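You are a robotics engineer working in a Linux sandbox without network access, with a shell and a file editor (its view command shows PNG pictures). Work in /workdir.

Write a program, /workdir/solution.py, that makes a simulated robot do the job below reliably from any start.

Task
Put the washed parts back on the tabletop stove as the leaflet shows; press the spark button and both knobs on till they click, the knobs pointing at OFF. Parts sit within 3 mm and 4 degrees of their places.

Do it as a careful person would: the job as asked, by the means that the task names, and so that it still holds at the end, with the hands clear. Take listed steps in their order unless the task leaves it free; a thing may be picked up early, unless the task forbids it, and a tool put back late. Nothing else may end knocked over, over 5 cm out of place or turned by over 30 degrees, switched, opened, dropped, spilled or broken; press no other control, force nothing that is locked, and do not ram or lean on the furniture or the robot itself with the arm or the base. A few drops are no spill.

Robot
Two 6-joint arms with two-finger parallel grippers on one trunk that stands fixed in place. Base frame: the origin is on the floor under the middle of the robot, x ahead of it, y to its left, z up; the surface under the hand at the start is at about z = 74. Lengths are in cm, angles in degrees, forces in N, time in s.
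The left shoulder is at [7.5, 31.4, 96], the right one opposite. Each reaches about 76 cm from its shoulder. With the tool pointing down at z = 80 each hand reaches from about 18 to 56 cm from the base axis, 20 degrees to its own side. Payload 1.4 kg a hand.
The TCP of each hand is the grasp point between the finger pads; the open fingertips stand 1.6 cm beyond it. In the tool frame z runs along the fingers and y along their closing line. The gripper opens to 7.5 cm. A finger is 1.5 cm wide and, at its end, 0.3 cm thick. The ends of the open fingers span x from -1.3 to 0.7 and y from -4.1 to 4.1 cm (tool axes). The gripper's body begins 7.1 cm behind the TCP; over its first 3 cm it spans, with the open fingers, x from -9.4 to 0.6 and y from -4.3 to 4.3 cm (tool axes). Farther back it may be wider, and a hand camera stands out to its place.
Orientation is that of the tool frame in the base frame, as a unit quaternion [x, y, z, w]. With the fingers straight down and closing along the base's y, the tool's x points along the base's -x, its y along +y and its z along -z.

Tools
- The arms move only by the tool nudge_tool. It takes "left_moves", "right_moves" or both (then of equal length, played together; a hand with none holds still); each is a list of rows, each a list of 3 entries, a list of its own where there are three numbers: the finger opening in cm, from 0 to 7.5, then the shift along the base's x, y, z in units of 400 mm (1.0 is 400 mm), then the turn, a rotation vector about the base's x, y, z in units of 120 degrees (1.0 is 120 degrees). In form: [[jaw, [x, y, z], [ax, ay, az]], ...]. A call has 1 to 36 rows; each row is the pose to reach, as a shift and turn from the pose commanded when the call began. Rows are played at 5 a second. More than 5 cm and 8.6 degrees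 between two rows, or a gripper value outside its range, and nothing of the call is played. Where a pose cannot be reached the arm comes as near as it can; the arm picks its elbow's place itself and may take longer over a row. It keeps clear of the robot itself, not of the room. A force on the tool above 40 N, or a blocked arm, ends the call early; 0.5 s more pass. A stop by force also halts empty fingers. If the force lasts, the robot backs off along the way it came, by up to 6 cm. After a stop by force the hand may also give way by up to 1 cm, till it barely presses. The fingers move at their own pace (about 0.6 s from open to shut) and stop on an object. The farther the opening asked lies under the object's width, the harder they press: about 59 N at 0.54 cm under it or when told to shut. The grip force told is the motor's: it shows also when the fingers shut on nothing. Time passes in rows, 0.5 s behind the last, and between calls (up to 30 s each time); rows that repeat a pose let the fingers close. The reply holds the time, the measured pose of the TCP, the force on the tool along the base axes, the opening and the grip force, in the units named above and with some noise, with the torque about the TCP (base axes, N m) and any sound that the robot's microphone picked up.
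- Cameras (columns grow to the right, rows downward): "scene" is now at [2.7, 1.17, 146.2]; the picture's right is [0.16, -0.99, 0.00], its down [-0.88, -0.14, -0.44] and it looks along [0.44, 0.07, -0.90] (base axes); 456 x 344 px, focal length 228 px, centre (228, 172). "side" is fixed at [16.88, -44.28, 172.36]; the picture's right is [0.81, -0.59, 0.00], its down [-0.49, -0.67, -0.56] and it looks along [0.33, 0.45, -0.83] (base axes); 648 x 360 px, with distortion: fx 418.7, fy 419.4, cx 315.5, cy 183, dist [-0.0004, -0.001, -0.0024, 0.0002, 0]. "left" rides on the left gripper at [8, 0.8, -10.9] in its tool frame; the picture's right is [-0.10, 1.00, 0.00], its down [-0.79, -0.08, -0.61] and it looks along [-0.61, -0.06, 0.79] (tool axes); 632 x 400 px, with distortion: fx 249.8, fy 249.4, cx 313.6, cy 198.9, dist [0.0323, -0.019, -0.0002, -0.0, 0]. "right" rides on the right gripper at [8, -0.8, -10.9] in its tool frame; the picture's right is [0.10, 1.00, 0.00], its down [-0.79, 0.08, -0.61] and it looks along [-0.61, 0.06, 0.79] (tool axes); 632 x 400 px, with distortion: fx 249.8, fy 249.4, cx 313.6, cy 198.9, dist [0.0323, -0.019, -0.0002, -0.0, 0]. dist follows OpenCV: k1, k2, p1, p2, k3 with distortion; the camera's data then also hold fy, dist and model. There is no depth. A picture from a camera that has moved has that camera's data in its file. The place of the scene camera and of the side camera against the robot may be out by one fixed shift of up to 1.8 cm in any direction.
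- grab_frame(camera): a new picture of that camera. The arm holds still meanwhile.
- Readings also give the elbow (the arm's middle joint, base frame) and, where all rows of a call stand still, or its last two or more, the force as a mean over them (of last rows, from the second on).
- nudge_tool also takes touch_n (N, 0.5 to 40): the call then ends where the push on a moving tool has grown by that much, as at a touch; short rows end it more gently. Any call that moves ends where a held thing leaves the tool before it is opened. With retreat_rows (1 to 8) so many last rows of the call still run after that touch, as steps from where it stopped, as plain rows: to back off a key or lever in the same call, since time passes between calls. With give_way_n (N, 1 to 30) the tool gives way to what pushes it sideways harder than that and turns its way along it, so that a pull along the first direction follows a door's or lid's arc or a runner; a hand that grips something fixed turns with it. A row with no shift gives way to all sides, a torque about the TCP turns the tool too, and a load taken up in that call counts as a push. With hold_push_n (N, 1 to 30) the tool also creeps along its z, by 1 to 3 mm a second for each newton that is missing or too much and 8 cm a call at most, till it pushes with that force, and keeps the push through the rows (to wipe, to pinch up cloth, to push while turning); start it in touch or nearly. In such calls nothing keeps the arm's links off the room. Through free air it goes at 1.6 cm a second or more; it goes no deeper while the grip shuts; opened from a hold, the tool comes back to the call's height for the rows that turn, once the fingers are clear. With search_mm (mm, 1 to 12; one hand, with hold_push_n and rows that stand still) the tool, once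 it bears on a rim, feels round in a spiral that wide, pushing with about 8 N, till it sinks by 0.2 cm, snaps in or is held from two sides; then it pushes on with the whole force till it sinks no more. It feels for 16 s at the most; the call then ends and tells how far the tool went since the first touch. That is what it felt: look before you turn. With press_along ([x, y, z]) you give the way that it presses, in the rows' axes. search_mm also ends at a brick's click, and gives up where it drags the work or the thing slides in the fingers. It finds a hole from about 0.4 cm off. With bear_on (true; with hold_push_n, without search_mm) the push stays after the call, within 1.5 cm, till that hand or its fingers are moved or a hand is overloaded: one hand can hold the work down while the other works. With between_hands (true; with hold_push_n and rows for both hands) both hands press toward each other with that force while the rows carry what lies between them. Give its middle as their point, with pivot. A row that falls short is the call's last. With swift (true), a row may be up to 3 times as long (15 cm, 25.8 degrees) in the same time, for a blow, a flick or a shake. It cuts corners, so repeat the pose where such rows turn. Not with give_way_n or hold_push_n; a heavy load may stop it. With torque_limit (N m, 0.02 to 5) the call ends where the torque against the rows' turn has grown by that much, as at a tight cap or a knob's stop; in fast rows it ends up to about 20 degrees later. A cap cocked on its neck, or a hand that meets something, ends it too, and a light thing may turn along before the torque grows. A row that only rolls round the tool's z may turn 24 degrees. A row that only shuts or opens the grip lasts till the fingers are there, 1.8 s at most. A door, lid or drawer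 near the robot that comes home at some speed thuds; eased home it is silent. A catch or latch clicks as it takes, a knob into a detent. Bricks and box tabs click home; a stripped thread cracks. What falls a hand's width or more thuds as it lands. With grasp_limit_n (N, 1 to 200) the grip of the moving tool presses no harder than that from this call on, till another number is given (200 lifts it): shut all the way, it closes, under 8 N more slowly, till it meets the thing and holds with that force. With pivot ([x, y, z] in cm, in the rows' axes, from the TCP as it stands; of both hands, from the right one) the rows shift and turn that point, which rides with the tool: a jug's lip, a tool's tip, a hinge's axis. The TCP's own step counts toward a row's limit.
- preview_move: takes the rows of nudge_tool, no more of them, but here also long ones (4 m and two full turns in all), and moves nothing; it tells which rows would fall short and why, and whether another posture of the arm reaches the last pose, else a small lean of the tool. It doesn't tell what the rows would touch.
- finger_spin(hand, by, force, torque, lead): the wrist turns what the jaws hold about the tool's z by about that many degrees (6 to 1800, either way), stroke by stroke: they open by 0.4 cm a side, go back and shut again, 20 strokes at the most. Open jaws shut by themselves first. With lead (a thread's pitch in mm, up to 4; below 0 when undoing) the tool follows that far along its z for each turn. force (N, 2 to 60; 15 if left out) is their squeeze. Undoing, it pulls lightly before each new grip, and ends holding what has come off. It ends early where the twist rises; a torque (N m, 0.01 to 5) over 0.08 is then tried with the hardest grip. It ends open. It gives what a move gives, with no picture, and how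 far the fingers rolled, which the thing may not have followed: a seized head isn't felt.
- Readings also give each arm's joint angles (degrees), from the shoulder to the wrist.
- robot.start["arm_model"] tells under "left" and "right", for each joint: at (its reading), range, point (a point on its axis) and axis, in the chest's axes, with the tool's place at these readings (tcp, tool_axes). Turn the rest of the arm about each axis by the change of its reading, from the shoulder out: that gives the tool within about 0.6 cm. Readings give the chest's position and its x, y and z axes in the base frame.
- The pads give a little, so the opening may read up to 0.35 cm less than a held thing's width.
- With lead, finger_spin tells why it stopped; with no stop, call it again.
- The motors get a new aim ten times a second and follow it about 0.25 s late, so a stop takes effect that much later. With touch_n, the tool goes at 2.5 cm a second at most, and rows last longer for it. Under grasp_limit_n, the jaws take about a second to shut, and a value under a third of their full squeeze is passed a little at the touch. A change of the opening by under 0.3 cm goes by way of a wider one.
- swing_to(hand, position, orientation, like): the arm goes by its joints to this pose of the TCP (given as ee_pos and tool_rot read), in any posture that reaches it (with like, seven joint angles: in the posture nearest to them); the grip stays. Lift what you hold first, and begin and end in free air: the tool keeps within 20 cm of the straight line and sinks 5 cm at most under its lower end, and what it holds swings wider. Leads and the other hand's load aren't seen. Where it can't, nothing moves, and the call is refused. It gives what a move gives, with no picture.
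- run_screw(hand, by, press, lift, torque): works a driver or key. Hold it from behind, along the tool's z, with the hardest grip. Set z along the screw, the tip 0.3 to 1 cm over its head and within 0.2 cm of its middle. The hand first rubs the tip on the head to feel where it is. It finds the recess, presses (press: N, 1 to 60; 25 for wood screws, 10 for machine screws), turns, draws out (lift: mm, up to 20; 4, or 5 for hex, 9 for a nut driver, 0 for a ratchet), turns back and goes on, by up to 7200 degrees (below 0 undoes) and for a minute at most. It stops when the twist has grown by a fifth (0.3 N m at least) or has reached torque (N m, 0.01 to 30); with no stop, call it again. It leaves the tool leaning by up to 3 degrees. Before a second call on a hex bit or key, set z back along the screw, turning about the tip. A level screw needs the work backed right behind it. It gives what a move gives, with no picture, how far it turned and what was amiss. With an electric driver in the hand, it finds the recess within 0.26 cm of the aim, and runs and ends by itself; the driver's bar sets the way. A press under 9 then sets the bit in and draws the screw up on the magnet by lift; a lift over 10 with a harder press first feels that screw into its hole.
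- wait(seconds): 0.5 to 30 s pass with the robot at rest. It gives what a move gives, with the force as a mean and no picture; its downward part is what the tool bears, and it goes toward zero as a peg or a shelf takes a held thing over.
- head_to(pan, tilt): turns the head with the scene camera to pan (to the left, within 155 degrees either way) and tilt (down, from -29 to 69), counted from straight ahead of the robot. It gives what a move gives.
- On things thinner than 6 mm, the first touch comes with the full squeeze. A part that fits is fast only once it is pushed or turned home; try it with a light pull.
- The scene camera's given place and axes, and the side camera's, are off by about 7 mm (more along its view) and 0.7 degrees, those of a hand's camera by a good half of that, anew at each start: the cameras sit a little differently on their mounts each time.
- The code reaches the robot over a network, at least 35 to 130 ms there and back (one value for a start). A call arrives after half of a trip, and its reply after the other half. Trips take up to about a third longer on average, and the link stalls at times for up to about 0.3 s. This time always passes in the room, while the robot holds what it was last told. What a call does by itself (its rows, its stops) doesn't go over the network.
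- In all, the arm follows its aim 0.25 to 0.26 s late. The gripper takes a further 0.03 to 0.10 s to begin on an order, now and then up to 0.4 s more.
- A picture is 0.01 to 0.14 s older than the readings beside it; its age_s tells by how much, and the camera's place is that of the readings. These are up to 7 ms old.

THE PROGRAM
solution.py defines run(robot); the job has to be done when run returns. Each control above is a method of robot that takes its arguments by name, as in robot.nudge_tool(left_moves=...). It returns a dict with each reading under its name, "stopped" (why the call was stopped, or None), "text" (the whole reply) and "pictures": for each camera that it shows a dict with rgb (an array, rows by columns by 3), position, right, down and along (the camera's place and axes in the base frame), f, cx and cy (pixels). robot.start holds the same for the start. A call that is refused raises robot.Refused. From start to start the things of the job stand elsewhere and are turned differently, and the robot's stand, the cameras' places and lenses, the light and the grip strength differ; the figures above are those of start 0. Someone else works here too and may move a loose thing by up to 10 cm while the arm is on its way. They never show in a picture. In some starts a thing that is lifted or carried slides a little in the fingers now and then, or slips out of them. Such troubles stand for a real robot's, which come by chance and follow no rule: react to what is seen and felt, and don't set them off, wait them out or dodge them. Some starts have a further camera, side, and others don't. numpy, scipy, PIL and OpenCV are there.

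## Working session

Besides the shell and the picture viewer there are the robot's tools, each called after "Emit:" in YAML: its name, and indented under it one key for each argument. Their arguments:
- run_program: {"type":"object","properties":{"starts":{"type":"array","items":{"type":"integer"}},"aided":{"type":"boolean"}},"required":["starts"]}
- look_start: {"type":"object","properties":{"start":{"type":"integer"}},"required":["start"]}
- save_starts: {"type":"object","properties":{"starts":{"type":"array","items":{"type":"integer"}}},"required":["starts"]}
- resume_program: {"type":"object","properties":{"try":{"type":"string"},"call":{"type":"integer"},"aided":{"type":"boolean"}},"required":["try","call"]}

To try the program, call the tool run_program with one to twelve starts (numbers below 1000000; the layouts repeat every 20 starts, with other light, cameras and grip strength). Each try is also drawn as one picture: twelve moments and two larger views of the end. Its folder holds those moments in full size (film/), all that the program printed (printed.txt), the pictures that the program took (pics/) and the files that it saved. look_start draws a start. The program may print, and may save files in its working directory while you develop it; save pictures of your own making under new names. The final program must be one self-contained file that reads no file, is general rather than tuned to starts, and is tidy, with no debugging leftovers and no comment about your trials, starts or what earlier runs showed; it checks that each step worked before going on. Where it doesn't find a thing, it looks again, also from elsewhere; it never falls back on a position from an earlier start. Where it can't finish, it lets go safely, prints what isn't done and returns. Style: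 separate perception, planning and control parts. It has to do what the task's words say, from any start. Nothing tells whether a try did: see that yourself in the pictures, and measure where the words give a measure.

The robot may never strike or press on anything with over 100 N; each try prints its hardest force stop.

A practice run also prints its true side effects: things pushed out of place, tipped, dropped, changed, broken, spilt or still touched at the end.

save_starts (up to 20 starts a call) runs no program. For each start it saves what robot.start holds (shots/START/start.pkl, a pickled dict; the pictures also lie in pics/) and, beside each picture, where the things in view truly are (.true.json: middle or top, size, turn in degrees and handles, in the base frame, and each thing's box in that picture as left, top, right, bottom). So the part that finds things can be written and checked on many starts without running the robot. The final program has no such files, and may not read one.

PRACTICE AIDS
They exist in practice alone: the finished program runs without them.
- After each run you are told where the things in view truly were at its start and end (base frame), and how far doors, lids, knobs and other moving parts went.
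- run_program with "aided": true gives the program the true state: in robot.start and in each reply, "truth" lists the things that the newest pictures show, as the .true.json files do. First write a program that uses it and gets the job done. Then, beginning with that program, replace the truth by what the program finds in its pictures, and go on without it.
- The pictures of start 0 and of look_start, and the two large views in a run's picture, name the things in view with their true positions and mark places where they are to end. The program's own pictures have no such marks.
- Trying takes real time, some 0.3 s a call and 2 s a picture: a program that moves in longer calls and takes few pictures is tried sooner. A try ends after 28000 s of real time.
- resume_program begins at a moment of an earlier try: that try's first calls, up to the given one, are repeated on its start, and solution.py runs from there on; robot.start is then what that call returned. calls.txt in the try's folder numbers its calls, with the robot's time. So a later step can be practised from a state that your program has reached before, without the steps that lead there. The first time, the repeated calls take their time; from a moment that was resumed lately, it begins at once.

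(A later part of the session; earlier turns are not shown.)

```bash
cd /workdir && cat src/d_arm.py src/e_vision.py
```

```text
# ======================================================================================
# Model of an arm: its kinematics, and how far the hand truly is from its readings
# ======================================================================================

HANDS = ('left', 'right')
SHOULDER = {'left': np.array([6.0, 30.0, 96.0]), 'right': np.array([6.0, -30.0, 96.0])}
UPPER_ARM, FOREARM, FOREARM_BEND = 26.4, np.hypot(6.0, 24.5), np.arctan2(6.0, 24.5)
WRIST = np.array([-4.4, 0.0, -16.63])    # in the tool's frame
JOINT_RANGE = np.array([[-148, 148], [-88, 118], [2, 175], [-88, 88], [2, 178], [-118, 118]])


class Posture:
    """The joints that put the tool at a pose, or at each pose of an array."""

    def __init__(self, hand, T):
        x, z = T[..., :3, 0], T[..., :3, 2]
        wrist = T[..., :3, :3] @ WRIST + T[..., :3, 3]
        away = wrist - SHOULDER[hand]
        out = unit(away * [1, 1, 0])
        across = np.cross(UP, out)
        link = unit(z - dot(z, across)[..., None] * across)
        bend_axis = np.cross(across, link) * -1
        shoulder, knuckle = SHOULDER[hand] + 2.0 * out, wrist - 7.4 * link
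        far, high = dot(knuckle - shoulder, out), (knuckle - shoulder)[..., 2]
        span = np.hypot(far, high)
        fold = np.arccos(np.clip((span ** 2 - UPPER_ARM ** 2 - FOREARM ** 2) / (2 * UPPER_ARM * FOREARM), -1, 1))
        lift = np.arctan2(far, high) - np.arctan2(FOREARM * np.sin(fold), UPPER_ARM + FOREARM * np.cos(fold))
        pitch = np.arctan2(dot(link, out), link[..., 2]) % (2 * np.pi)
        elbow = shoulder + UPPER_ARM * (np.sin(lift)[..., None] * out + np.cos(lift)[..., None] * UP)
        self.out = out
        self.joints = np.degrees(np.stack([
            np.arctan2(out[..., 1], out[..., 0]), lift, fold + FOREARM_BEND,
            pitch - lift - fold - FOREARM_BEND, np.arccos(-dot(z, across)),
            np.arctan2(dot(x, np.cross(bend_axis, z)), -dot(x, bend_axis))], -1))
        self.slack = UPPER_ARM + FOREARM - span
        self.leeway = np.minimum(self.joints - JOINT_RANGE[:, 0], JOINT_RANGE[:, 1] - self.joints).min(-1)
        self.hinges = [(SHOULDER[hand], UP), (shoulder, across), (elbow, across), (knuckle, across),
                       (wrist, bend_axis), (wrist, z)]

    def possible(self, leeway=1.5, slack=0.1):
        return (self.leeway > leeway) & (self.slack > slack)


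class ArmError:
    """A Kalman filter on what parts the true pose of a hand from its reading.

    Its state holds, six numbers each: the joints' zero errors, the place of the arm, the place
    of the tool on the wrist, the joints' play, their sag, and a rest that fades as the hand moves.
    """

    REST = spread(0.12, 0.06)

    def __init__(self, hand):
        self.hand = hand
        self.state = np.r_[np.zeros(6), 0, -0.01, 0, 0, 0, 0, 0, 0.003, 0, 0.04, 0, -0.2,
                           -0.085, -0.025, 0, 0, -0.05, -0.01, 0, 0, 0, 0.06, 0.05, 0.07, np.zeros(6)]
        self.covariance = np.diag(np.r_[
            1.0, 1.0, 1.0, 3.0, 3.0, 3.0, spread((0.3, 0.2, 1.2), (1.4, 1.4, 0.4)), spread(0.15, 0.07),
            [0.03] * 6, 0, 0.005, 0.005, 0.04, 0.04, 0.04, self.REST] ** 2)
        self.play = np.zeros(6)
        self.reading = None

    def follow(self, reading):
        """Take note of the hand's newest reading."""
        if self.reading is not None:
            before, now = (Posture(self.hand, T).joints for T in (self.reading, reading))
            self.play = np.clip(self.play + (now - before) / 0.15, -1, 1)
            step = displacement(reading, self.reading)
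            self.unsettle(np.linalg.norm(step[3:]) / 25 + np.linalg.norm(step[:3]))
        self.reading = reading

    def unsettle(self, amount):
        keep = np.r_[np.ones(30), np.full(6, np.exp(-amount))]
        self.state = self.state * keep
        self.covariance = self.covariance * np.outer(keep, keep)
        self.covariance[30:, 30:] += np.diag((1 - keep[30:] ** 2) * self.REST ** 2)

    def design(self, T):
        """How each number of the state displaces a hand that reads T."""
        tcp, hinges = T[..., :3, 3], Posture(self.hand, T).hinges
        weight_at = 0.6 * hinges[-1][0] + 0.4 * tcp
        joints, moments = np.zeros(T.shape[:-2] + (6, 6)), np.zeros(T.shape[:-2] + (1, 6))
        for i, (point, axis) in enumerate(hinges):
            joints[..., :3, i], joints[..., 3:, i] = np.radians(axis), np.radians(np.cross(axis, tcp - point))
            moments[..., 0, i] = dot(np.cross(UP, weight_at - point), axis)
        rest, tool = np.eye(6) + 0 * joints, 0 * joints
        base = rest.copy()
        base[..., 3:, :3] = np.cross((tcp - [40, 5, 80])[..., None, :], np.eye(3))
        tool[..., :3, :3] = tool[..., 3:, 3:] = T[..., :3, :3]
        return np.concatenate([joints, base, tool, joints * self.play, joints * moments, rest], -1)

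    def true_pose(self):
        return displaced(self.reading, self.design(self.reading) @ self.state)

    def uncertainty(self):
        design = self.design(self.reading)
        return design @ self.covariance @ design.T

    def reading_for(self, T):
        reading = T
        for _ in range(3):
            reading = displaced(T, -self.design(reading) @ self.state)
        return reading

    def learn(self, found, information):
        """Take in a fit of the true pose that had true_pose() and uncertainty() as its prior."""
        design, before = self.design(self.reading), self.uncertainty()
        gain = self.covariance @ design.T @ np.linalg.inv(before)
        after = np.linalg.inv(np.linalg.inv(before) + information)
        self.state = self.state + gain @ (displacement(found, self.reading) - design @ self.state)
        self.covariance = self.covariance - gain @ (before - after) @ gain.T


# ======================================================================================
# Perception: pictures, and fitting shapes to their edges
# ======================================================================================

class View:
    """A picture with its lens, the camera's best known pose and what hides things in it."""

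    def __init__(self, picture):
        self.picture, self.rgb = picture, picture['rgb']
        self.height, self.width = self.rgb.shape[:2]
        self.focal = np.array([picture['f'], picture.get('fy', picture['f'])])
        self.centre = np.array([picture['cx'], picture['cy']])
        self.distortion = np.array(picture.get('dist', np.zeros(5)), float)
        axes = np.c_[picture['right'], picture['down'], picture['along']]
        self.stated = pose(Rotation.from_matrix(axes).as_matrix(), picture['position'])
        self.camera = self.stated
        self.screens = []    # (shape, pose in the camera's frame): the gripper

    @cached_property
    def light(self):
        """The picture in linear light, in which blur leaves an edge in its place."""
        return (255 * np.linspace(0, 1, 256) ** 2.2).astype(np.float32)[self.rgb]

    def greenness(self):
        """The same view in grey, light where green outweighs red."""
        red, green, _ = cv2.split(cv2.GaussianBlur(self.rgb.astype(np.float32), (0, 0), 0.6))
        grey = np.clip(120 + 500 * (green - red) / (green + red + 40), 90, 160).astype(np.uint8)
        view = View({**self.picture, 'rgb': np.dstack([grey] * 3)})
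        view.camera, view.screens = self.camera, self.screens
        return view

    def pixels(self, points):
        """Pixels of points given in the camera's frame."""
        xy = points[..., :2] / np.maximum(points[..., 2:], 0.5)
        k1, k2, p1, p2, _ = self.distortion
        x, y = xy[..., 0], xy[..., 1]
        r2 = np.minimum(x * x + y * y, 2.6)
        gain = 1 + r2 * (k1 + k2 * r2)
        bent = np.stack([x * gain + 2 * p1 * x * y + p2 * (r2 + 2 * x * x),
                         y * gain + 2 * p2 * x * y + p1 * (r2 + 2 * y * y)], -1)
        return bent * self.focal + self.centre

    def project(self, points):
        return self.pixels(carry(inverse(self.camera), points))

    def inside(self, pixels, border=3):
        return ((pixels > border) & (pixels < [self.width - 1 - border, self.height - 1 - border])).all(-1)

    def sample(self, pixels):
        maps = pixels.astype(np.float32).reshape(len(pixels), -1, 2)
        values = cv2.remap(self.light, maps, None, cv2.INTER_CUBIC, borderMode=cv2.BORDER_REPLICATE)
        return np.maximum(values, 0).reshape(pixels.shape[:-1] + (3,))

    def open_to(self, points, others=()):
        """Which points (camera frame) are in the picture and hidden by nothing."""
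        free = self.inside(self.pixels(points)) & (points[:, 2] > 1)
        for shape, T in [*self.screens, *others]:
            if free.any():
                back = inverse(T)
                free[free] = ~shape.blocks(carry(back, points[free]), back[:3, 3])
        return free

    def edges_of(self, shape, T, others=()):
        """Visible edges of a shape at pose T in the camera's frame."""
        edges = shape.facing(inverse(T)[:3, 3])
        return edges.only(self.open_to(carry(T, edges.points), others))

    def trace(self, edges, T):
        """Pixels of edge points, outward normals there, and pixels of edge for each point."""
        points = carry(T, edges.points)
        pixels = self.pixels(points)
        along = (self.pixels(points + 0.01 * edges.tangent @ T[:3, :3].T) - pixels) / 0.01
        out = self.pixels(points + 0.01 * edges.outward @ T[:3, :3].T) - pixels
        normal = unit(along)[:, ::-1] * [1, -1]
        normal *= np.where((normal * out).sum(1) < 0, -1, 1)[:, None]
        return pixels, normal, np.linalg.norm(along, axis=1) * edges.length

    def contrast(self, pixels, normal, tone, offsets):
        """Edge strength at evenly spaced offsets along the normals: absolute and relative."""
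        step = offsets[1] - offsets[0]
        half = max(1, round(0.7 / step))
        wide = np.r_[offsets[0] + step * np.arange(-half, 0), offsets,
                     offsets[-1] + step * np.arange(1, half + 1)]
        line = pixels[:, None] + wide[:, None] * normal[:, None]
        aside = 1.2 * (normal[:, ::-1] * [1, -1])[:, None]
        colour = (self.sample(line) + self.sample(line + aside) + self.sample(line - aside)) / 3
        change = (colour[:, 2 * half:] - colour[:, :-2 * half]) / (2 * half * step)
        grey = change.mean(2)
        strength = np.sqrt(grey ** 2 + 2 * ((change - grey[..., None]) ** 2).sum(2))
        strength *= np.where(grey * tone[:, None] > 0, 0.25, 1.0)
        return strength, strength / (2.2 * (colour[:, half:-half].mean(2) + 3.5))

    def match(self, pixels, normal, tone, reach):
        """Offset of the picture's edge from each point along its normal, and its clarity."""
        step = 0.5 if reach < 5 else 1.0
        offsets = np.arange(-reach - step, reach + 1.5 * step, step)
        strength, relative = self.contrast(pixels, normal, tone, offsets)
        before, here, after = strength[:, :-2], strength[:, 1:-1], strength[:, 2:]
        clarity = np.where((here >= before) & (here > after), clearness(relative[:, 1:-1]), 0)
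        merit = clarity * here ** 0.3 * np.exp(-0.7 * (offsets[1:-1] / reach) ** 2)
        at = np.arange(len(pixels)), merit.argmax(1)
        bend = np.minimum(before[at] - 2 * here[at] + after[at], -1e-6)
        fine = np.clip(0.5 * (before[at] - after[at]) / bend, -0.5, 0.5)
        return offsets[1:-1][at[1]] + step * fine, clarity[at]

    @cached_property
    def edge_map(self):
        """For each pixel: its edge as a doubled angle, scaled by clearness, and the grey slope."""
        smooth = cv2.GaussianBlur(self.rgb.astype(np.float32), (0, 0), 1.2)
        gx, gy = (cv2.Sobel(smooth, -1, *order) / 8 for order in ((1, 0), (0, 1)))
        grey_x, grey_y = gx.mean(2), gy.mean(2)
        gx, gy = (np.dstack([grey, 1.4 * (g - grey[..., None])]) for g, grey in ((gx, grey_x), (gy, grey_y)))
        doubled = np.dstack([dot(gx, gx) - dot(gy, gy), 2 * dot(gx, gy)])
        relative = np.linalg.norm(doubled, axis=2) ** 0.5 / (smooth.mean(2) + 30)
        return np.dstack([unit(doubled) * clearness(1.3 * relative)[..., None], grey_x, grey_y]).astype(np.float32)

    def agreement(self, pixels, normal, tone):
        """From 0 to 1: how well the picture bears out edges at these pixels (trials x points)."""
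        found = cv2.remap(self.edge_map, pixels.astype(np.float32), None, cv2.INTER_NEAREST)
        nx, ny = normal.T.astype(np.float32)
        aligned = np.maximum(found[..., 0] * (nx * nx - ny * ny) + found[..., 1] * (2 * nx * ny), 0)
        return np.where((found[..., 2] * nx + found[..., 3] * ny) * tone > 0, 0.2 * aligned, aligned)

    def find_mark(self, T, mark, others=()):
        """The middle of a printed mark (x, y, half sizes) on the plane z = 0 of frame T."""
        x, y, half_x, half_y = mark
        xs, ys = np.meshgrid(x + np.linspace(-half_x, half_x, 24), y + np.linspace(-half_y, half_y, 56),
                             indexing='ij')
        grid = carry(T, np.stack([xs, ys, np.zeros_like(xs)], -1))
        if not self.open_to(grid[[0, 12, -1]][:, [0, 14, 28, 42, -1]].reshape(-1, 3), others).all():
            return None
        patch = self.sample(self.pixels(grid))[..., 1]
        paper = np.linspace(patch[:2].mean(0), patch[-2:].mean(0), 24)
        ink = np.clip(1 - patch / (paper + 1), 0, 1)
        if ink.max() < 0.22 or ink[:, [0, -1]].max() > 0.35 * ink.max():
            return None
        ink = np.clip(ink - 0.1 * ink.max(), 0, None)
        return self.pixels((grid * ink[..., None]).sum((0, 1)) / ink.sum())


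def clearness(relative):
    """From 0 for grain to 1 for a plain edge."""
    return relative ** 2 / (relative ** 2 + 0.03 ** 2)


@dataclass
class Fit:
    pose: np.ndarray          # of the shape, in the base frame
    covariance: np.ndarray    # of that pose, as for displaced()
    information: np.ndarray   # what the picture alone tells about it
    support: float            # share of the visible edges that the picture bears out
    seen: float               # pixels of visible edge


def fit_pose(view, bodies, guess, sigma, reaches=(6, 4, 2.5, 2, 2), others=(), start=None):
    """Fit rigidly joined bodies [(shape, pose in the joint frame)] to the picture.

    `guess` is the expected pose of the joint frame, `sigma` its spread (or covariance), and
    `others` are further (shape, pose) in the base frame that may stand in the way.
    """
    prior = np.linalg.inv(sigma) if np.ndim(sigma) == 2 else np.diag(np.asarray(sigma) ** -2.0)
    to_camera = inverse(view.camera)
    screens = [(shape, to_camera @ T) for shape, T in others]
    T = guess if start is None else start
    information, support, seen = np.zeros((6, 6)), 0.0, 0.0
    for reach in reaches:
        rows = measure_edges(view, bodies, to_camera @ T, screens, reach)
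        if rows is None:
            return Fit(T, np.linalg.inv(prior), np.zeros((6, 6)), 0.0, 0.0)
        points, normal, target, weight, clarity = rows
        for _ in range(3):
            world = carry(T, points)
            pixels = view.project(world)
            miss = ((target - pixels) * normal).sum(1)
            slope = np.stack([((view.project(world + 0.01 * axis) - pixels) * normal).sum(1) / 0.01
                              for axis in np.eye(3)], 1)
            J = np.c_[np.cross(world - T[:3, 3], slope), slope]
            inlier = 1 / (1 + (miss / max(0.6, 0.35 * reach)) ** 2) ** 2
            w = weight * clarity * inlier / 0.5 ** 2
            information = J.T @ (J * w[:, None])
            T = displaced(T, np.linalg.solve(information + prior,
                                             J.T @ (w * miss) - prior @ displacement(T, guess)))
        seen = 8 * weight.sum()
        support = (weight * clarity / (1 + (miss / 1.2) ** 4)).sum() / weight.sum()
    return Fit(T, np.linalg.inv(information + prior), information, float(support), float(seen))


def measure_edges(view, bodies, T, screens, reach):
    """Where the picture shows the bodies' edges and marks; T and screens in the camera's frame."""
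    placed = [(shape, T @ local) for shape, local in bodies]
    rows = []
    for i, (shape, local) in enumerate(bodies):
        others = placed[:i] + placed[i + 1:] + screens
        edges = view.edges_of(shape, placed[i][1], others)
        if len(edges.points):
            pixels, normal, extent = view.trace(edges, placed[i][1])
            offset, clarity = view.match(pixels, normal, edges.tone, reach)
            rows.append((carry(local, edges.points), normal, pixels + offset[:, None] * normal,
                         edges.weight * np.minimum(extent / 8, 1), clarity))
        for mark in shape.marks if reach < 5 else ():
            found = view.find_mark(placed[i][1], mark, others)
            if found is not None:
                rows.append((carry(local, [[*mark[:2], 0]] * 2), np.eye(2), np.array([found] * 2),
                             np.full(2, 3.0), np.ones(2)))
    return [np.concatenate(column) for column in zip(*rows)] if rows else None




def outline_of(view, bodies, T, others, count):
    """Some visible edge points of bodies at T: in their joint frame, with normals and tones."""
    to_camera = inverse(view.camera)
    placed = [(shape, to_camera @ T @ local) for shape, local in bodies]
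    screens = [(shape, to_camera @ where) for shape, where in others]
    rows = []
    for i, (shape, local) in enumerate(bodies):
        edges = view.edges_of(shape, placed[i][1], placed[:i] + placed[i + 1:] + screens)
        _, normal, extent = view.trace(edges, placed[i][1])
        rows.append((carry(local, edges.points), normal, edges.tone, edges.weight * extent))
    points, normal, tone, weight = (np.concatenate(column) for column in zip(*rows))
    if weight.sum() < 12:
        return None
    chosen = np.searchsorted(np.cumsum(weight), (np.arange(count) + 0.5) / count * weight.sum())
    return points[chosen], normal[chosen], tone[chosen]


def search_pose(view, bodies, guess, sigma, others=(), tries=3):
    """Like fit_pose(), for a guess that may be out by many pixels."""
    covariance = sigma if np.ndim(sigma) == 2 else np.diag(np.asarray(sigma) ** 2)
    outline = outline_of(view, bodies, guess, others, 120)
    if outline is None:
        return fit_pose(view, bodies, guess, covariance, others=others)
    points, normal, tone = outline
    random = np.random.default_rng(0)
    root, to_camera = np.linalg.cholesky(covariance), inverse(view.camera)

    def rate(draws):
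        steps = draws @ root.T
        turns = to_camera[:3, :3] @ Rotation.from_rotvec(steps[:, :3]).as_matrix() @ guess[:3, :3]
        seen = points @ turns.transpose(0, 2, 1) + carry(to_camera, guess[:3, 3] + steps[:, 3:])[:, None]
        pixels = view.pixels(seen.astype(np.float32))
        return view.agreement(pixels, normal, tone).mean(1) - 0.004 * dot(draws, draws), pixels

    draws = 1.3 * random.normal(size=(3000, 6))
    for width in (0.4, 0.15):
        best = draws[np.argsort(-rate(draws)[0])[:30]]
        draws = np.vstack([best, np.repeat(best, 40, 0) + width * random.normal(size=(1200, 6))])
    merit, pixels = rate(draws)
    fits = []
    while len(fits) < tries and merit.max() > 0 and not any(fit.support > 0.85 for fit in fits):
        i = merit.argmax()
        merit[np.linalg.norm(pixels - pixels[i], axis=2).mean(1) < 3] = 0
        fits.append(fit_pose(view, bodies, guess, covariance, (6, 4, 2.5, 2, 2), others,
                             displaced(guess, root @ draws[i])))
    fits.append(fit_pose(view, bodies, guess, covariance, others=others))
    return max(fits, key=lambda fit: fit.support * min(fit.seen / 30, 1))
```

```bash
cd /workdir && cat src/f1_scene.py src/f2_search.py
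```

```text
# ======================================================================================
# Perception: where the things and the hands are
# ======================================================================================

class Mishap(Exception):
    """A step did not go as planned."""


@dataclass(eq=False)
class Part:
    kind: Kind
    pose: np.ndarray
    covariance: np.ndarray
    place: Place = None    # once it is seen to sit there


class Scene:
    """The things on the table, as far as they have been seen."""

    def __init__(self):
        self.stove, self.leaflet, self.boards, self.parts = None, None, [], []

    def landmarks(self, but=None):
        return [(STOVE, self.stove)] + [(p.kind.shape, p.pose) for p in self.parts if p.place and p is not but]

    def things(self, but=None):
        return [(STOVE, self.stove)] + [(p.kind.shape, p.pose) for p in self.parts if p is not but]

    def fixtures(self):
        return [(STOVE, self.stove), (LEAFLET, self.leaflet)] + [(BOARD, T) for T in self.boards]

    def obstacles(self, but=None):
        return self.fixtures() + self.things(but)[1:]

    def goal(self, place):
        return self.stove @ place.local

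    def resting(self, kind, point):
        """The pose and its covariance of a part that stands on what lies under this point."""
        def outside(T, half):
            return (np.abs(carry(inverse(T), point)[:2]) - half).max()

        off_board = min([outside(T, BOARD_HALF) for T in self.boards], default=0.0)
        if outside(self.stove, STOVE_HALF) < 0:
            height, lean, rise = STOVE_TOP, 8.0, 0.6
        elif -0.7 < off_board < kind.radius + 0.7:
            height, lean, rise = (TABLE + BOARD_TOP) / 2, min(20 / kind.radius, 9.0), 0.3
        else:
            height, lean, rise = BOARD_TOP if off_board < 0 else TABLE, 1.0, 0.2
        return upright(*point[:2], height), kind.doubt(lean, (0.4, 0.4, rise))

    def track(self, part, view, turn_deg, shift_cm):
        """Update a part from a picture, allowing for this much further doubt; False if it isn't there."""
        covariance = part.covariance + part.kind.doubt(turn_deg, shift_cm)
        fit = search_pose(view, [(part.kind.shape, pose())], part.pose, covariance, self.things(part))
        if fit.support < 0.55 or fit.seen < 30:
            return False
        part.pose, part.covariance = fit.pose, fit.covariance
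        return True


class Hand:
    """What is known of one hand: where it is, how its camera sits and what it holds."""

    def __init__(self, name, reply, picture):
        self.name, self.error = name, ArmError(name)
        self.note(reply)
        self.lens = View(picture)
        self.stated_mount = inverse(self.error.reading) @ self.lens.stated
        self.mount, self.mount_doubt = self.stated_mount, np.diag(spread(0.4, 0.4) ** 2)
        self.aim, self.jaw = self.error.reading, FULL_OPENING    # where the last order would bring it on average
        self.part, self.hold = None, None    # the part in its fingers, and its pose in the tool's frame

    @property
    def tool(self):
        return self.error.true_pose()

    def note(self, reply):
        rotation = Rotation.from_quat(reply[f'{self.name}_tool_rot']).as_matrix()
        self.error.follow(pose(rotation, reply[f'{self.name}_ee_pos']))
        self.width = reply[f'{self.name}_grip_width']
        self.force = np.array(reply.get(f'{self.name}_mean force', reply[f'{self.name}_wrist_force']))

    def calibrate(self, picture):
        """Find how the camera sits from where it shows the empty fingers."""
        view = View(picture)
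        view.camera = self.mount
        fit = search_pose(view, [(finger_outline(self.name, self.width), pose())], pose(), self.mount_doubt)
        if fit.support > 0.6:
            self.mount = inverse(fit.pose) @ self.mount
            self.mount_doubt = fit.covariance + np.diag(spread(0.05, 0.02) ** 2)
        return fit.support > 0.6

    def view(self, picture):
        view = View(picture)
        self.error.follow(view.stated @ inverse(self.stated_mount))
        view.camera = self.tool @ self.mount
        view.screens = [(gripper_shape(self.name, self.width), inverse(self.mount))]
        return view

    def window(self, points):
        """Which points (camera frame) are well inside the picture and clear of the open gripper."""
        rays = grid(np.arange(-80, 81), np.arange(-80, 81), [50.0])
        free = self.lens.inside(self.lens.pixels(rays))
        free &= ~gripper_shape(self.name, FULL_OPENING).blocks(carry(self.mount, rays), self.mount[:3, 3])
        free = cv2.erode(free.reshape(161, 161).astype(np.uint8), np.ones((7, 7)))
        cells = np.clip(50 * points[..., :2] / np.maximum(points[..., 2:], 1e-3) + 80.5, 0, 160).astype(int)
        return free[cells[..., 0], cells[..., 1]]

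    def locate(self, view, scene):
        """Correct the hand's pose by what the picture shows of the stove; False if they disagree."""
        tool, held = self.tool, [(self.part.kind.shape, self.tool @ self.hold)] if self.part else []
        frame = pose(position=tool[:3, 3])
        bodies = [(shape, inverse(frame) @ T) for shape, T in scene.landmarks(self.part)]
        fit = search_pose(view, bodies, frame, self.error.uncertainty(), held)
        if fit.support > 0.6 and fit.seen > 100:
            self.error.learn(frame @ inverse(fit.pose) @ tool, fit.information)
            view.camera = self.tool @ self.mount
        return fit.support > 0.6 or fit.seen < 300

    def measure_hold(self, view, scene, turn_deg, shift_cm):
        """Update the held part's pose from a picture; False if it isn't in the fingers."""
        self.part.pose = self.tool @ self.hold
        if not scene.track(self.part, view, turn_deg, shift_cm):
            return False
        self.hold = inverse(self.tool) @ self.part.pose
        return True


# ======================================================================================
# Perception: finding things whose place is not known
# ======================================================================================

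def scan(view, shape, T, offsets, others=(), count=48):
    """How well the picture bears out the shape at T when it is shifted by each of the offsets."""
    outline = outline_of(view, [(shape, pose())], T, others, count)
    if outline is None:
        return np.zeros(len(offsets))
    points, normal, tone = outline
    to_camera = inverse(view.camera)
    seen = carry(to_camera @ T, points) + (offsets @ to_camera[:3, :3].T)[:, None]
    return view.agreement(view.pixels(seen.astype(np.float32)), normal, tone).mean(1)


def find_large(view, shape, guess, half, sigma, others=()):
    """Fit a large thing that stands within `half` (x, y) of the guess, turned by up to 24 degrees."""
    offsets = grid(*(steps(-h, h, 1.0) for h in half), [0.0])
    trials = [pose(turn(2, yaw) @ guess[:3, :3], guess[:3, 3]) for yaw in range(-24, 25, 3)]
    scores = np.array([scan(view, shape, T, offsets, others, 100) for T in trials])
    i, j = np.unravel_index(scores.argmax(), scores.shape)
    return search_pose(view, [(shape, pose())], shifted(trials[i], offsets[j]), sigma, others)


def find_stove(view):
    """The stove's pose from the head's picture, whose camera is corrected to see it level."""
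    fit = find_large(view, STOVE, upright(45, 5, STOVE_TOP), (22, 35), spread((0.7, 0.7, 2), 1.2))
    if fit.support < 0.6:
        return None
    stove = upright(*fit.pose[:2, 3], STOVE_TOP, yaw_of(fit.pose))
    view.camera = stove @ inverse(fit.pose) @ view.camera
    return stove


def find_boards(view, stove):
    """The draining boards on either side of the stove."""
    green, sigma = view.greenness(), spread((0.3, 0.3, 2), (1, 1, 0.2))
    fits = [find_large(green, BOARD, stove @ upright(0, side * 35, BOARD_TOP - STOVE_TOP), (10, 10), sigma,
                       [(STOVE, stove)]) for side in (1, -1)]
    return [upright(*fit.pose[:2, 3], BOARD_TOP, yaw_of(fit.pose)) for fit in fits if fit.support > 0.45]


def find_leaflet(view, stove):
    """The leaflet, which leans back on its stand behind the stove."""
    guess = stove @ upright(27, 0, TABLE - STOVE_TOP) @ pose(turn(1, -58)) @ upright(15, 0, 0)
    fit = find_large(view, LEAFLET, guess, (10, 14), spread((0.5, 2, 2), (1, 1, 0.5)), [(STOVE, stove)])
    return fit.pose if fit.support > 0.6 else None


class Coverage:
    """Tiles on the table and on the stove's top, and how much each of them needs a look."""

    TILE = STOVE_HALF / [2, 3]

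    def __init__(self, stove):
        local = grid(np.arange(-3, 5) + 0.5, np.arange(-10, 10) + 0.5) * self.TILE
        on_stove = (np.abs(local) < STOVE_HALF).all(1)
        self.tiles = carry(stove, np.c_[local, np.where(on_stove, 0, (TABLE + BOARD_TOP) / 2 - STOVE_TOP)])
        beside = (np.abs(local[:, 1]) > 10) & (np.abs(local[:, 1]) < 52) & (local[:, 0] < 27)
        self.need = np.where(beside & ~on_stove, 1.0, 0.2)
        self.cameras = []    # of the looks so far

    def expect(self, points, radius):
        """Something may have come to lie within the radius of one of these points."""
        distance = np.linalg.norm(self.tiles[:, None, :2] - np.reshape(points, (-1, 3))[:, :2], axis=2).min(1)
        self.need = np.maximum(self.need, 0.1 + 2 / (1 + (distance / radius) ** 4))
        self.cameras = []

    def note(self, camera, quality):
        self.need *= 1 - 0.85 * quality
        self.cameras.append(camera)


def candidates(view, kind, tiles):
    """The few points on these tiles where the picture suggests a part of this kind."""
    offsets = grid(*(steps(-side / 2, side / 2, 0.4) for side in Coverage.TILE), [0.0])
    scores = np.concatenate([scan(view, kind.foot or kind.shape, pose(position=tile), offsets) for tile in tiles])
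    points = (tiles[:, None] + offsets).reshape(-1, 3)
    for _ in range(6):
        best = scores.argmax()
        if scores[best] < 0.4:
            break
        yield points[best], scores[best]
        scores[np.linalg.norm(points - points[best], axis=1) < kind.radius] = 0


def fit_part(view, scene, kind, point, others):
    """The best fit of a part that stands near the point, turned in any way."""
    guess, covariance = scene.resting(kind, point)
    eye = view.camera[:3, 3]
    guess[:3, 3] = eye + (point - eye) * (guess[2, 3] - eye[2]) / (point[2] - eye[2])
    if kind.period:
        offsets = grid(*[steps(-0.3, 0.3, 0.3)] * 2, [0.0])
        trials = [guess @ upright(0, 0, 0, yaw) for yaw in np.arange(0, kind.period, 6 if kind.radius > 4 else 10)]
        guess = max(trials, key=lambda T: scan(view, kind.shape, T, offsets, count=100).max())
    return search_pose(view, [(kind.shape, pose())], guess, covariance, others, tries=1)
```

```bash
cd /workdir && cat src/g_planning.py src/h_control.py
```

```text
# ======================================================================================
# Planning: grips, viewpoints and routes
# ======================================================================================

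HOVER = 5.5          # a hand comes straight down from this height over its work
RELAY_COST = 3.5     # of setting a part down on the way to take it anew


class Relief:
    """The height of whatever stands around, on a grid."""

    CELL, CORNER, CELLS = 0.2, np.array([-10.0, -95.0]), np.array([600, 950])
    TRUNK = grid(steps(-10, 10.5, 0.4), steps(-38, 38, 0.4), [103.0])

    def __init__(self, bodies):
        self.height = np.full(self.CELLS, TABLE, np.float32)
        for points in [self.TRUNK] + [carry(T, shape.cloud) for shape, T in bodies]:
            np.maximum.at(self.height, self.cells(points), points[:, 2].astype(np.float32))
        self.widened = {}

    def cells(self, points):
        return tuple(np.clip(((points[..., i] - self.CORNER[i]) / self.CELL).astype(np.int32), 0, self.CELLS[i] - 1)
                     for i in (0, 1))

    def under(self, points, margin):
        """The greatest height within the margin around each point."""
        if margin not in self.widened:
            size = 2 * round(margin / self.CELL) + 1
            disc = cv2.getStructuringElement(cv2.MORPH_ELLIPSE, (size, size))
            self.widened[margin] = cv2.dilate(self.height, disc)
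        return self.widened[margin][self.cells(points)]

    def shortfall(self, tools, cloud, margin):
        """How far each tool pose must rise to keep the points of the cloud clear."""
        points, room = cloud
        tools, points = tools.astype(np.float32), points.astype(np.float32)
        placed = points @ tools[..., :3, :3].swapaxes(-1, -2) + tools[..., None, :3, 3]
        return (self.under(placed, margin) + room - placed[..., 2]).max(-1)


def strain(hand, tools):
    """How awkward each pose is for the arm; infinite where it is out of reach."""
    posture = Posture(hand.name, hand.error.reading_for(tools))
    cost = (0.4 * (posture.joints[..., 5] / 90) ** 2 + (np.maximum(12 - posture.leeway, 0) / 10) ** 2
            + (np.maximum(1.2 - posture.slack, 0) / 1.0) ** 2)
    return np.where(posture.possible(2.5, 0.2), cost, np.inf)


def stance_cost(hand, relief, tools, opening, easy_lean):
    """The cost of working at each pose with the fingers open, coming straight down to it."""
    cost = strain(hand, tools) + (np.degrees(np.arccos(np.clip(-tools[..., 2, 2], -1, 1))) / easy_lean) ** 2
    left = np.isfinite(cost)
    if left.any():
        cloud = gripper_cloud(hand.name, opening)
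        cost[left] += (0.3 * strain(hand, raised(tools[left], HOVER))
                       + np.where(relief.shortfall(tools[left], cloud, 0.4) > 0, np.inf, 0)
                       + 0.5 * np.clip(relief.shortfall(tools[left], cloud, 1.2), 0, 1))
    return cost


def stances(hand, relief, kind, T, easy_lean, near=None):
    """For each grip on a part at T: its least cost, and the part's frame turned to suit it."""
    grips, _, shallowness = kind.grips
    frames = T @ kind.turns
    tools = frames @ grips[:, None]
    cost = stance_cost(hand, relief, tools, kind.opening, easy_lean) + 2.0 * shallowness[:, None]
    if near is not None:
        cost += np.linalg.norm(tools[..., :3, :3] - near[:3, :3], axis=(-2, -1))
    return cost.min(1), frames[cost.argmin(1)]


@dataclass
class Move:
    """One carry of a part: `turn @ grip` is the tool in the part's frame, `goal @ grip` in the room."""
    cost: float
    hand: Hand
    part: Part
    turn: np.ndarray
    grip: np.ndarray
    goal: np.ndarray
    place: Place = None    # None if the part is only set down at the goal

    @property
    def pick(self):
        return self.part.pose @ self.turn @ self.grip


def best_move(hands, part, picks, drops):
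    """The cheapest carry, from each hand's stances at both of its ends."""
    moves = []
    for hand, (pick_cost, frames), (drop_cost, goals) in zip(hands, picks, drops):
        i = (pick_cost + drop_cost).argmin()
        moves.append(Move(pick_cost[i] + drop_cost[i], hand, part, inverse(part.pose) @ frames[i],
                          part.kind.grips[0][i], goals[i]))
    return min(moves, key=lambda move: move.cost)


def free_spots(scene, part):
    """Level places on the stove's front and on the boards where the part can be set down."""
    radius, spots = part.kind.radius, []
    front = grid([-7.5], [-14.5, -4.75, 4.75, 14.5], [0]) if radius < 3 else np.zeros((0, 3))
    spots += list(carry(scene.stove, front))
    for board in scene.boards:
        spots += list(carry(board, grid(*(steps(-half, half, 4.0) for half in BOARD_HALF - radius - 0.5), [0])))
    others = [p for p in scene.parts if p is not part]
    return [spot for spot in spots if np.abs(carry(inverse(scene.stove), spot)[:2] / (STOVE_HALF + radius + 2)).max() > 1
            or spot[2] > BOARD_TOP + 1
            if all(np.hypot(*(spot - p.pose[:3, 3])[:2]) > radius + p.kind.radius + 1.2 for p in others)]


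def plan_move(scene, hands, part, place):
    """The next carry on the part's way to its place: straight there, or to where it is taken anew."""
    kind, goal = part.kind, scene.goal(place)
    relief = Relief(scene.obstacles(part))
    picks = [stances(hand, relief, kind, part.pose, 35) for hand in hands]
    drops = [stances(hand, relief, kind, goal, 22) for hand in hands]
    best = best_move(hands, part, picks, drops)
    best.place = place
    least = RELAY_COST + sum(min(cost.min() for cost, _ in end) for end in (picks, drops))
    if best.cost <= least or not np.isfinite(least):
        return best
    spots = sorted(free_spots(scene, part), key=lambda spot: np.linalg.norm(spot - part.pose[:3, 3])
                   + 1.5 * np.linalg.norm(spot - goal[:3, 3]))
    for tried, spot in enumerate(spots):
        if best.cost < least + 0.15 * tried:
            break
        for yaw in np.arange(0, kind.period or 1, 30):
            relays = [stances(hand, relief, kind, upright(*spot, yaw), 50) for hand in hands]
            move = best_move(hands, part, picks, relays)
            move.cost += RELAY_COST + best_move(hands, part, relays, drops).cost
            best = min(best, move, key=lambda m: m.cost)
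    return best


def adjust_move(scene, move):
    """The same carry, planned anew for where the part and the hand are now."""
    hand, part = move.hand, move.part
    relief = Relief(scene.obstacles(part))
    picks = stances(hand, relief, part.kind, part.pose, 35, near=hand.tool)
    adjusted = best_move([hand], part, [picks], [stances(hand, relief, part.kind, move.goal, 22 if move.place else 50)])
    adjusted.place = move.place
    return adjusted


def drop_frame(scene, hand, goal):
    """The goal's frame, turned to suit the way in which the hand holds its part."""
    kind = hand.part.kind
    relief = Relief(scene.obstacles(hand.part))
    for lift in (0.0, 0.15, 0.3, 0.5):
        frames = raised(goal, lift) @ kind.turns
        cost = stance_cost(hand, relief, frames @ inverse(hand.hold), kind.opening, 50)
        if np.isfinite(cost.min()):
            return frames[cost.argmin()]
    return None


def viewpoint(scene, hand, target, distance, avoid=()):
    """The cost and the pose of a clear look at a point, from other sides than the cameras in `avoid`."""
    relief, cloud = Relief(scene.obstacles()), gripper_cloud(hand.name, FULL_OPENING)
    rotations = np.array([pointing(yaw, tilt) for yaw in range(0, 360, 15) for tilt in range(-15, 46, 5)])
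    sight = rotations @ turn(1, -18)[:, 2]
    ranges = distance * np.array([1.0, 1.2, 1.5])[:, None]
    cameras = target - ranges[..., None] * sight
    tools = pose(rotations, cameras - rotations @ hand.mount[:3, 3])
    ray = target - sight[:, None] * np.arange(4.0, 16.0)[:, None]
    cost = (strain(hand, tools) + 3 * (1 + sight[:, 2]) + 3 * (ranges / distance - 1)
            + 3 * (relief.under(ray, 0.4) > ray[..., 2]).any(1)
            + 0.15 * np.linalg.norm(rotations - hand.tool[:3, :3], axis=(1, 2))
            + np.where(relief.shortfall(tools, cloud, 1.6) > -1.5, np.inf, 0))
    for camera in avoid:
        cost += 3 * np.exp(-np.linalg.norm(cameras - camera[:3, 3], axis=-1) / (0.4 * distance))
    best = np.unravel_index(cost.argmin(), cost.shape)
    return cost[best], tools[best]


def sight_quality(hand, relief, cameras, points):
    """From 0 to 1: how well the hand's camera at each pose shows each point of a level surface."""
    ray = points - cameras[:, None, :3, 3]
    distance = np.linalg.norm(ray, axis=-1)
    quality = np.minimum(34 / distance, 1) ** 2 * np.clip((-ray[..., 2] / distance - 0.45) / 0.3, 0, 1)
    back = (points + 0.8 * UP)[:, None] - (ray / distance[..., None])[:, :, None] * np.c_[[2.0, 4.5, 7.0, 12.0]]
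    return quality * hand.window(ray @ cameras[:, :3, :3]) * (relief.under(back, 0.4) < back[..., 2]).all(-1)


def survey_pose(scene, hand, coverage):
    """The pose from which the hand sees most of what needs a look, and the worth of that look."""
    relief, side = Relief(scene.fixtures()), 1 if hand.name == 'left' else -1
    spots = grid(steps(22, 62, 8), scene.stove[1, 3] + side * steps(0, 48, 8), [88.0, 95.0])
    rotations = np.array([pointing(yaw, tilt) for yaw in range(-90, 91, 30) for tilt in (-15, 0, 15, 30)])
    tools = pose(rotations[:, None], spots).reshape(-1, 4, 4)
    tools = tools[strain(hand, tools) < 1]
    cameras = tools @ hand.mount
    worth = sight_quality(hand, relief, cameras, coverage.tiles) @ coverage.need
    for camera in coverage.cameras:
        worth *= 1 - 0.8 * np.exp(-np.linalg.norm(cameras[:, :3, 3] - camera[:3, 3], axis=1) / 8)
    worth /= 1 + 0.1 * np.linalg.norm(tools[:, :3, :3] - hand.tool[:3, :3], axis=(1, 2))
    relief, cloud = Relief(scene.obstacles()), gripper_cloud(hand.name, FULL_OPENING)
    for i in np.argsort(-worth):
        if relief.shortfall(tools[i], cloud, 1.6) < -2:
            return worth[i], tools[i]
    return 0.0, None


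def between(start, end, shares):
    """Poses on the straight way from one pose to another."""
    return displaced(start, np.outer(shares, displacement(end, start)))


def stride(start, end):
    """The length of a step between poses, a turn of 3 degrees counting as 1 cm."""
    step = displacement(end, start)
    return max(np.linalg.norm(step[3:]), np.degrees(np.linalg.norm(step[:3])) / 3)


def sweep(hand, start, end, pull, lean):
    """Poses from start to end, drawn towards the shoulder and leaning outward on the way."""
    def heading(T):
        out = Posture(hand.name, T).out
        bearing = np.degrees(np.arctan2(out[1], out[0]))
        return bearing + wrap(np.degrees(np.arctan2(-T[0, 1], T[1, 1])) - bearing)

    first, last = heading(start), heading(end)
    shares = steps(0, 1, 1 / (stride(start, end) + abs(last - first) / 3 + 2 * abs(pull) + lean / 2 + 1))
    unturned = [pose(turn(2, -yaw) @ T[:3, :3], T[:3, 3]) for yaw, T in ((first, start), (last, end))]
    tools = displaced(between(*unturned, shares), np.outer(np.radians(first + shares * (last - first)), np.eye(6)[2]))
    out, bulge = Posture(hand.name, tools).out, np.minimum(4 * np.minimum(shares, 1 - shares), 1)[:, None]
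    return displaced(tools, bulge * np.c_[np.radians(lean) * np.cross(out, UP), -pull * out])


def route(scene, hand, end):
    """Stretches of poses that take the hand and its load to `end`: up, across and down."""
    start, relief = hand.tool, Relief(scene.obstacles(hand.part))
    points, room = gripper_cloud(hand.name, round(hand.width * 2 + 0.5) / 2)
    if hand.part:
        load = carry(hand.hold, hand.part.kind.shape.cloud[::3])
        points, room = np.vstack([points, load]), np.r_[room, np.full(len(load), 0.1)]
    for pull, lean in sorted(grid([0, 3, 6, 10, 15, -5, -10], [0, 10, 20]).tolist(), key=lambda d: abs(d[0]) + d[1] / 2):
        tools = sweep(hand, start, end, pull, lean)
        z = tools[:, 2, 3] + np.maximum(relief.shortfall(tools, (points, room + 1.2), 1.6), 0)
        z = np.minimum(np.maximum.accumulate(z), np.maximum.accumulate(z[::-1])[::-1])
        tools[:, 2, 3] = (z - 1.2 * np.abs(np.subtract.outer(*[np.arange(len(z))] * 2))).max(1)
        legs = [between(start, tools[0], steps(0, 1, 0.2)), tools, between(tools[-1], end, steps(0, 1, 0.2))]
        if Posture(hand.name, hand.error.reading_for(np.concatenate(legs)[1:])).possible(0.5, 0.05).all():
            return legs
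    raise Mishap(f'the {hand.name} arm has no free way')


# ======================================================================================
# Control: moving the arms
# ======================================================================================

class Driver:
    """Moves the hands to true poses and keeps what is known of them up to date."""

    ROWS = 20    # in one call

    def __init__(self, robot, scene):
        self.robot, self.scene = robot, scene
        self.hands = [Hand(name, robot.start, self.picture(name)) for name in HANDS]

    def picture(self, camera):
        return self.robot.grab_frame(camera=camera)['pictures'][camera]

    def play(self, hand, readings, **guards):
        """Run through poses as the arm reads them; gives the last reply."""
        for first in range(0, len(readings), self.ROWS):
            batch = readings[first:first + self.ROWS]
            moves = [displacement(T, hand.aim) for T in batch]
            rows = [[hand.jaw, (move[3:] / 40).tolist(), (np.degrees(move[:3]) / 120).tolist()] for move in moves]
            reply = self.robot.nudge_tool(**{f'{hand.name}_moves': rows}, **guards)
            for each in self.hands:
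                each.note(reply)
            led = reply['stopped'] or {'hold_push_n', 'give_way_n'} & set(guards)
            hand.aim = between(batch[-1], hand.error.reading, [1.0 if led else 0.35])[0]
            if reply['stopped']:
                break
        return reply

    def glide(self, hand, end, pace=2.0, **guards):
        """Go straight to a pose, `pace` cm a row."""
        start, end = hand.aim, hand.error.reading_for(end)
        return self.play(hand, between(start, end, steps(0, 1, pace / (stride(start, end) + 1e-3))[1:]), **guards)

    def settle(self, hand, end, **guards):
        """Go to a nearby pose, and go on correcting till the arm has truly come there."""
        for _ in range(4):
            reply = self.glide(hand, end, **guards)
            if reply['stopped'] or stride(hand.tool, end) < 0.12:
                break
        return reply

    def travel(self, hand, end):
        """Go to a pose by a free way."""
        rows = []
        for leg in route(self.scene, hand, end):
            way = np.r_[0, np.cumsum([stride(a, b) for a, b in zip(leg, leg[1:])])]
            if way[-1] > 0.2:
                at = np.interp(steps(0, way[-1], 2.4)[1:], way, np.arange(len(leg)) * (1 - 1e-9))
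                rows += rows[-1:] + [between(leg[int(i)], leg[int(i) + 1], [i % 1])[0] for i in at]
        reply = self.play(hand, hand.error.reading_for(np.array(rows or [end])))
        if stride(hand.tool, end) > 1.5:
            raise Mishap(f'the {hand.name} hand did not get through: {reply["stopped"]}')

    def set_jaws(self, hand, opening):
        if opening != hand.jaw:
            hand.jaw = opening
            self.play(hand, [hand.aim] * 3)

    def look(self, hand):
        view = hand.view(self.picture(hand.name))
        hand.locate(view, self.scene)
        return view

    def park(self, hand):
        end = pose(pointing(0), (25, 48 if hand.name == 'left' else -48, 99))
        if stride(hand.tool, end) > 5:
            self.travel(hand, end)

    def take_turn(self, hand):
        for other in self.hands:
            if other is not hand:
                self.park(other)
```

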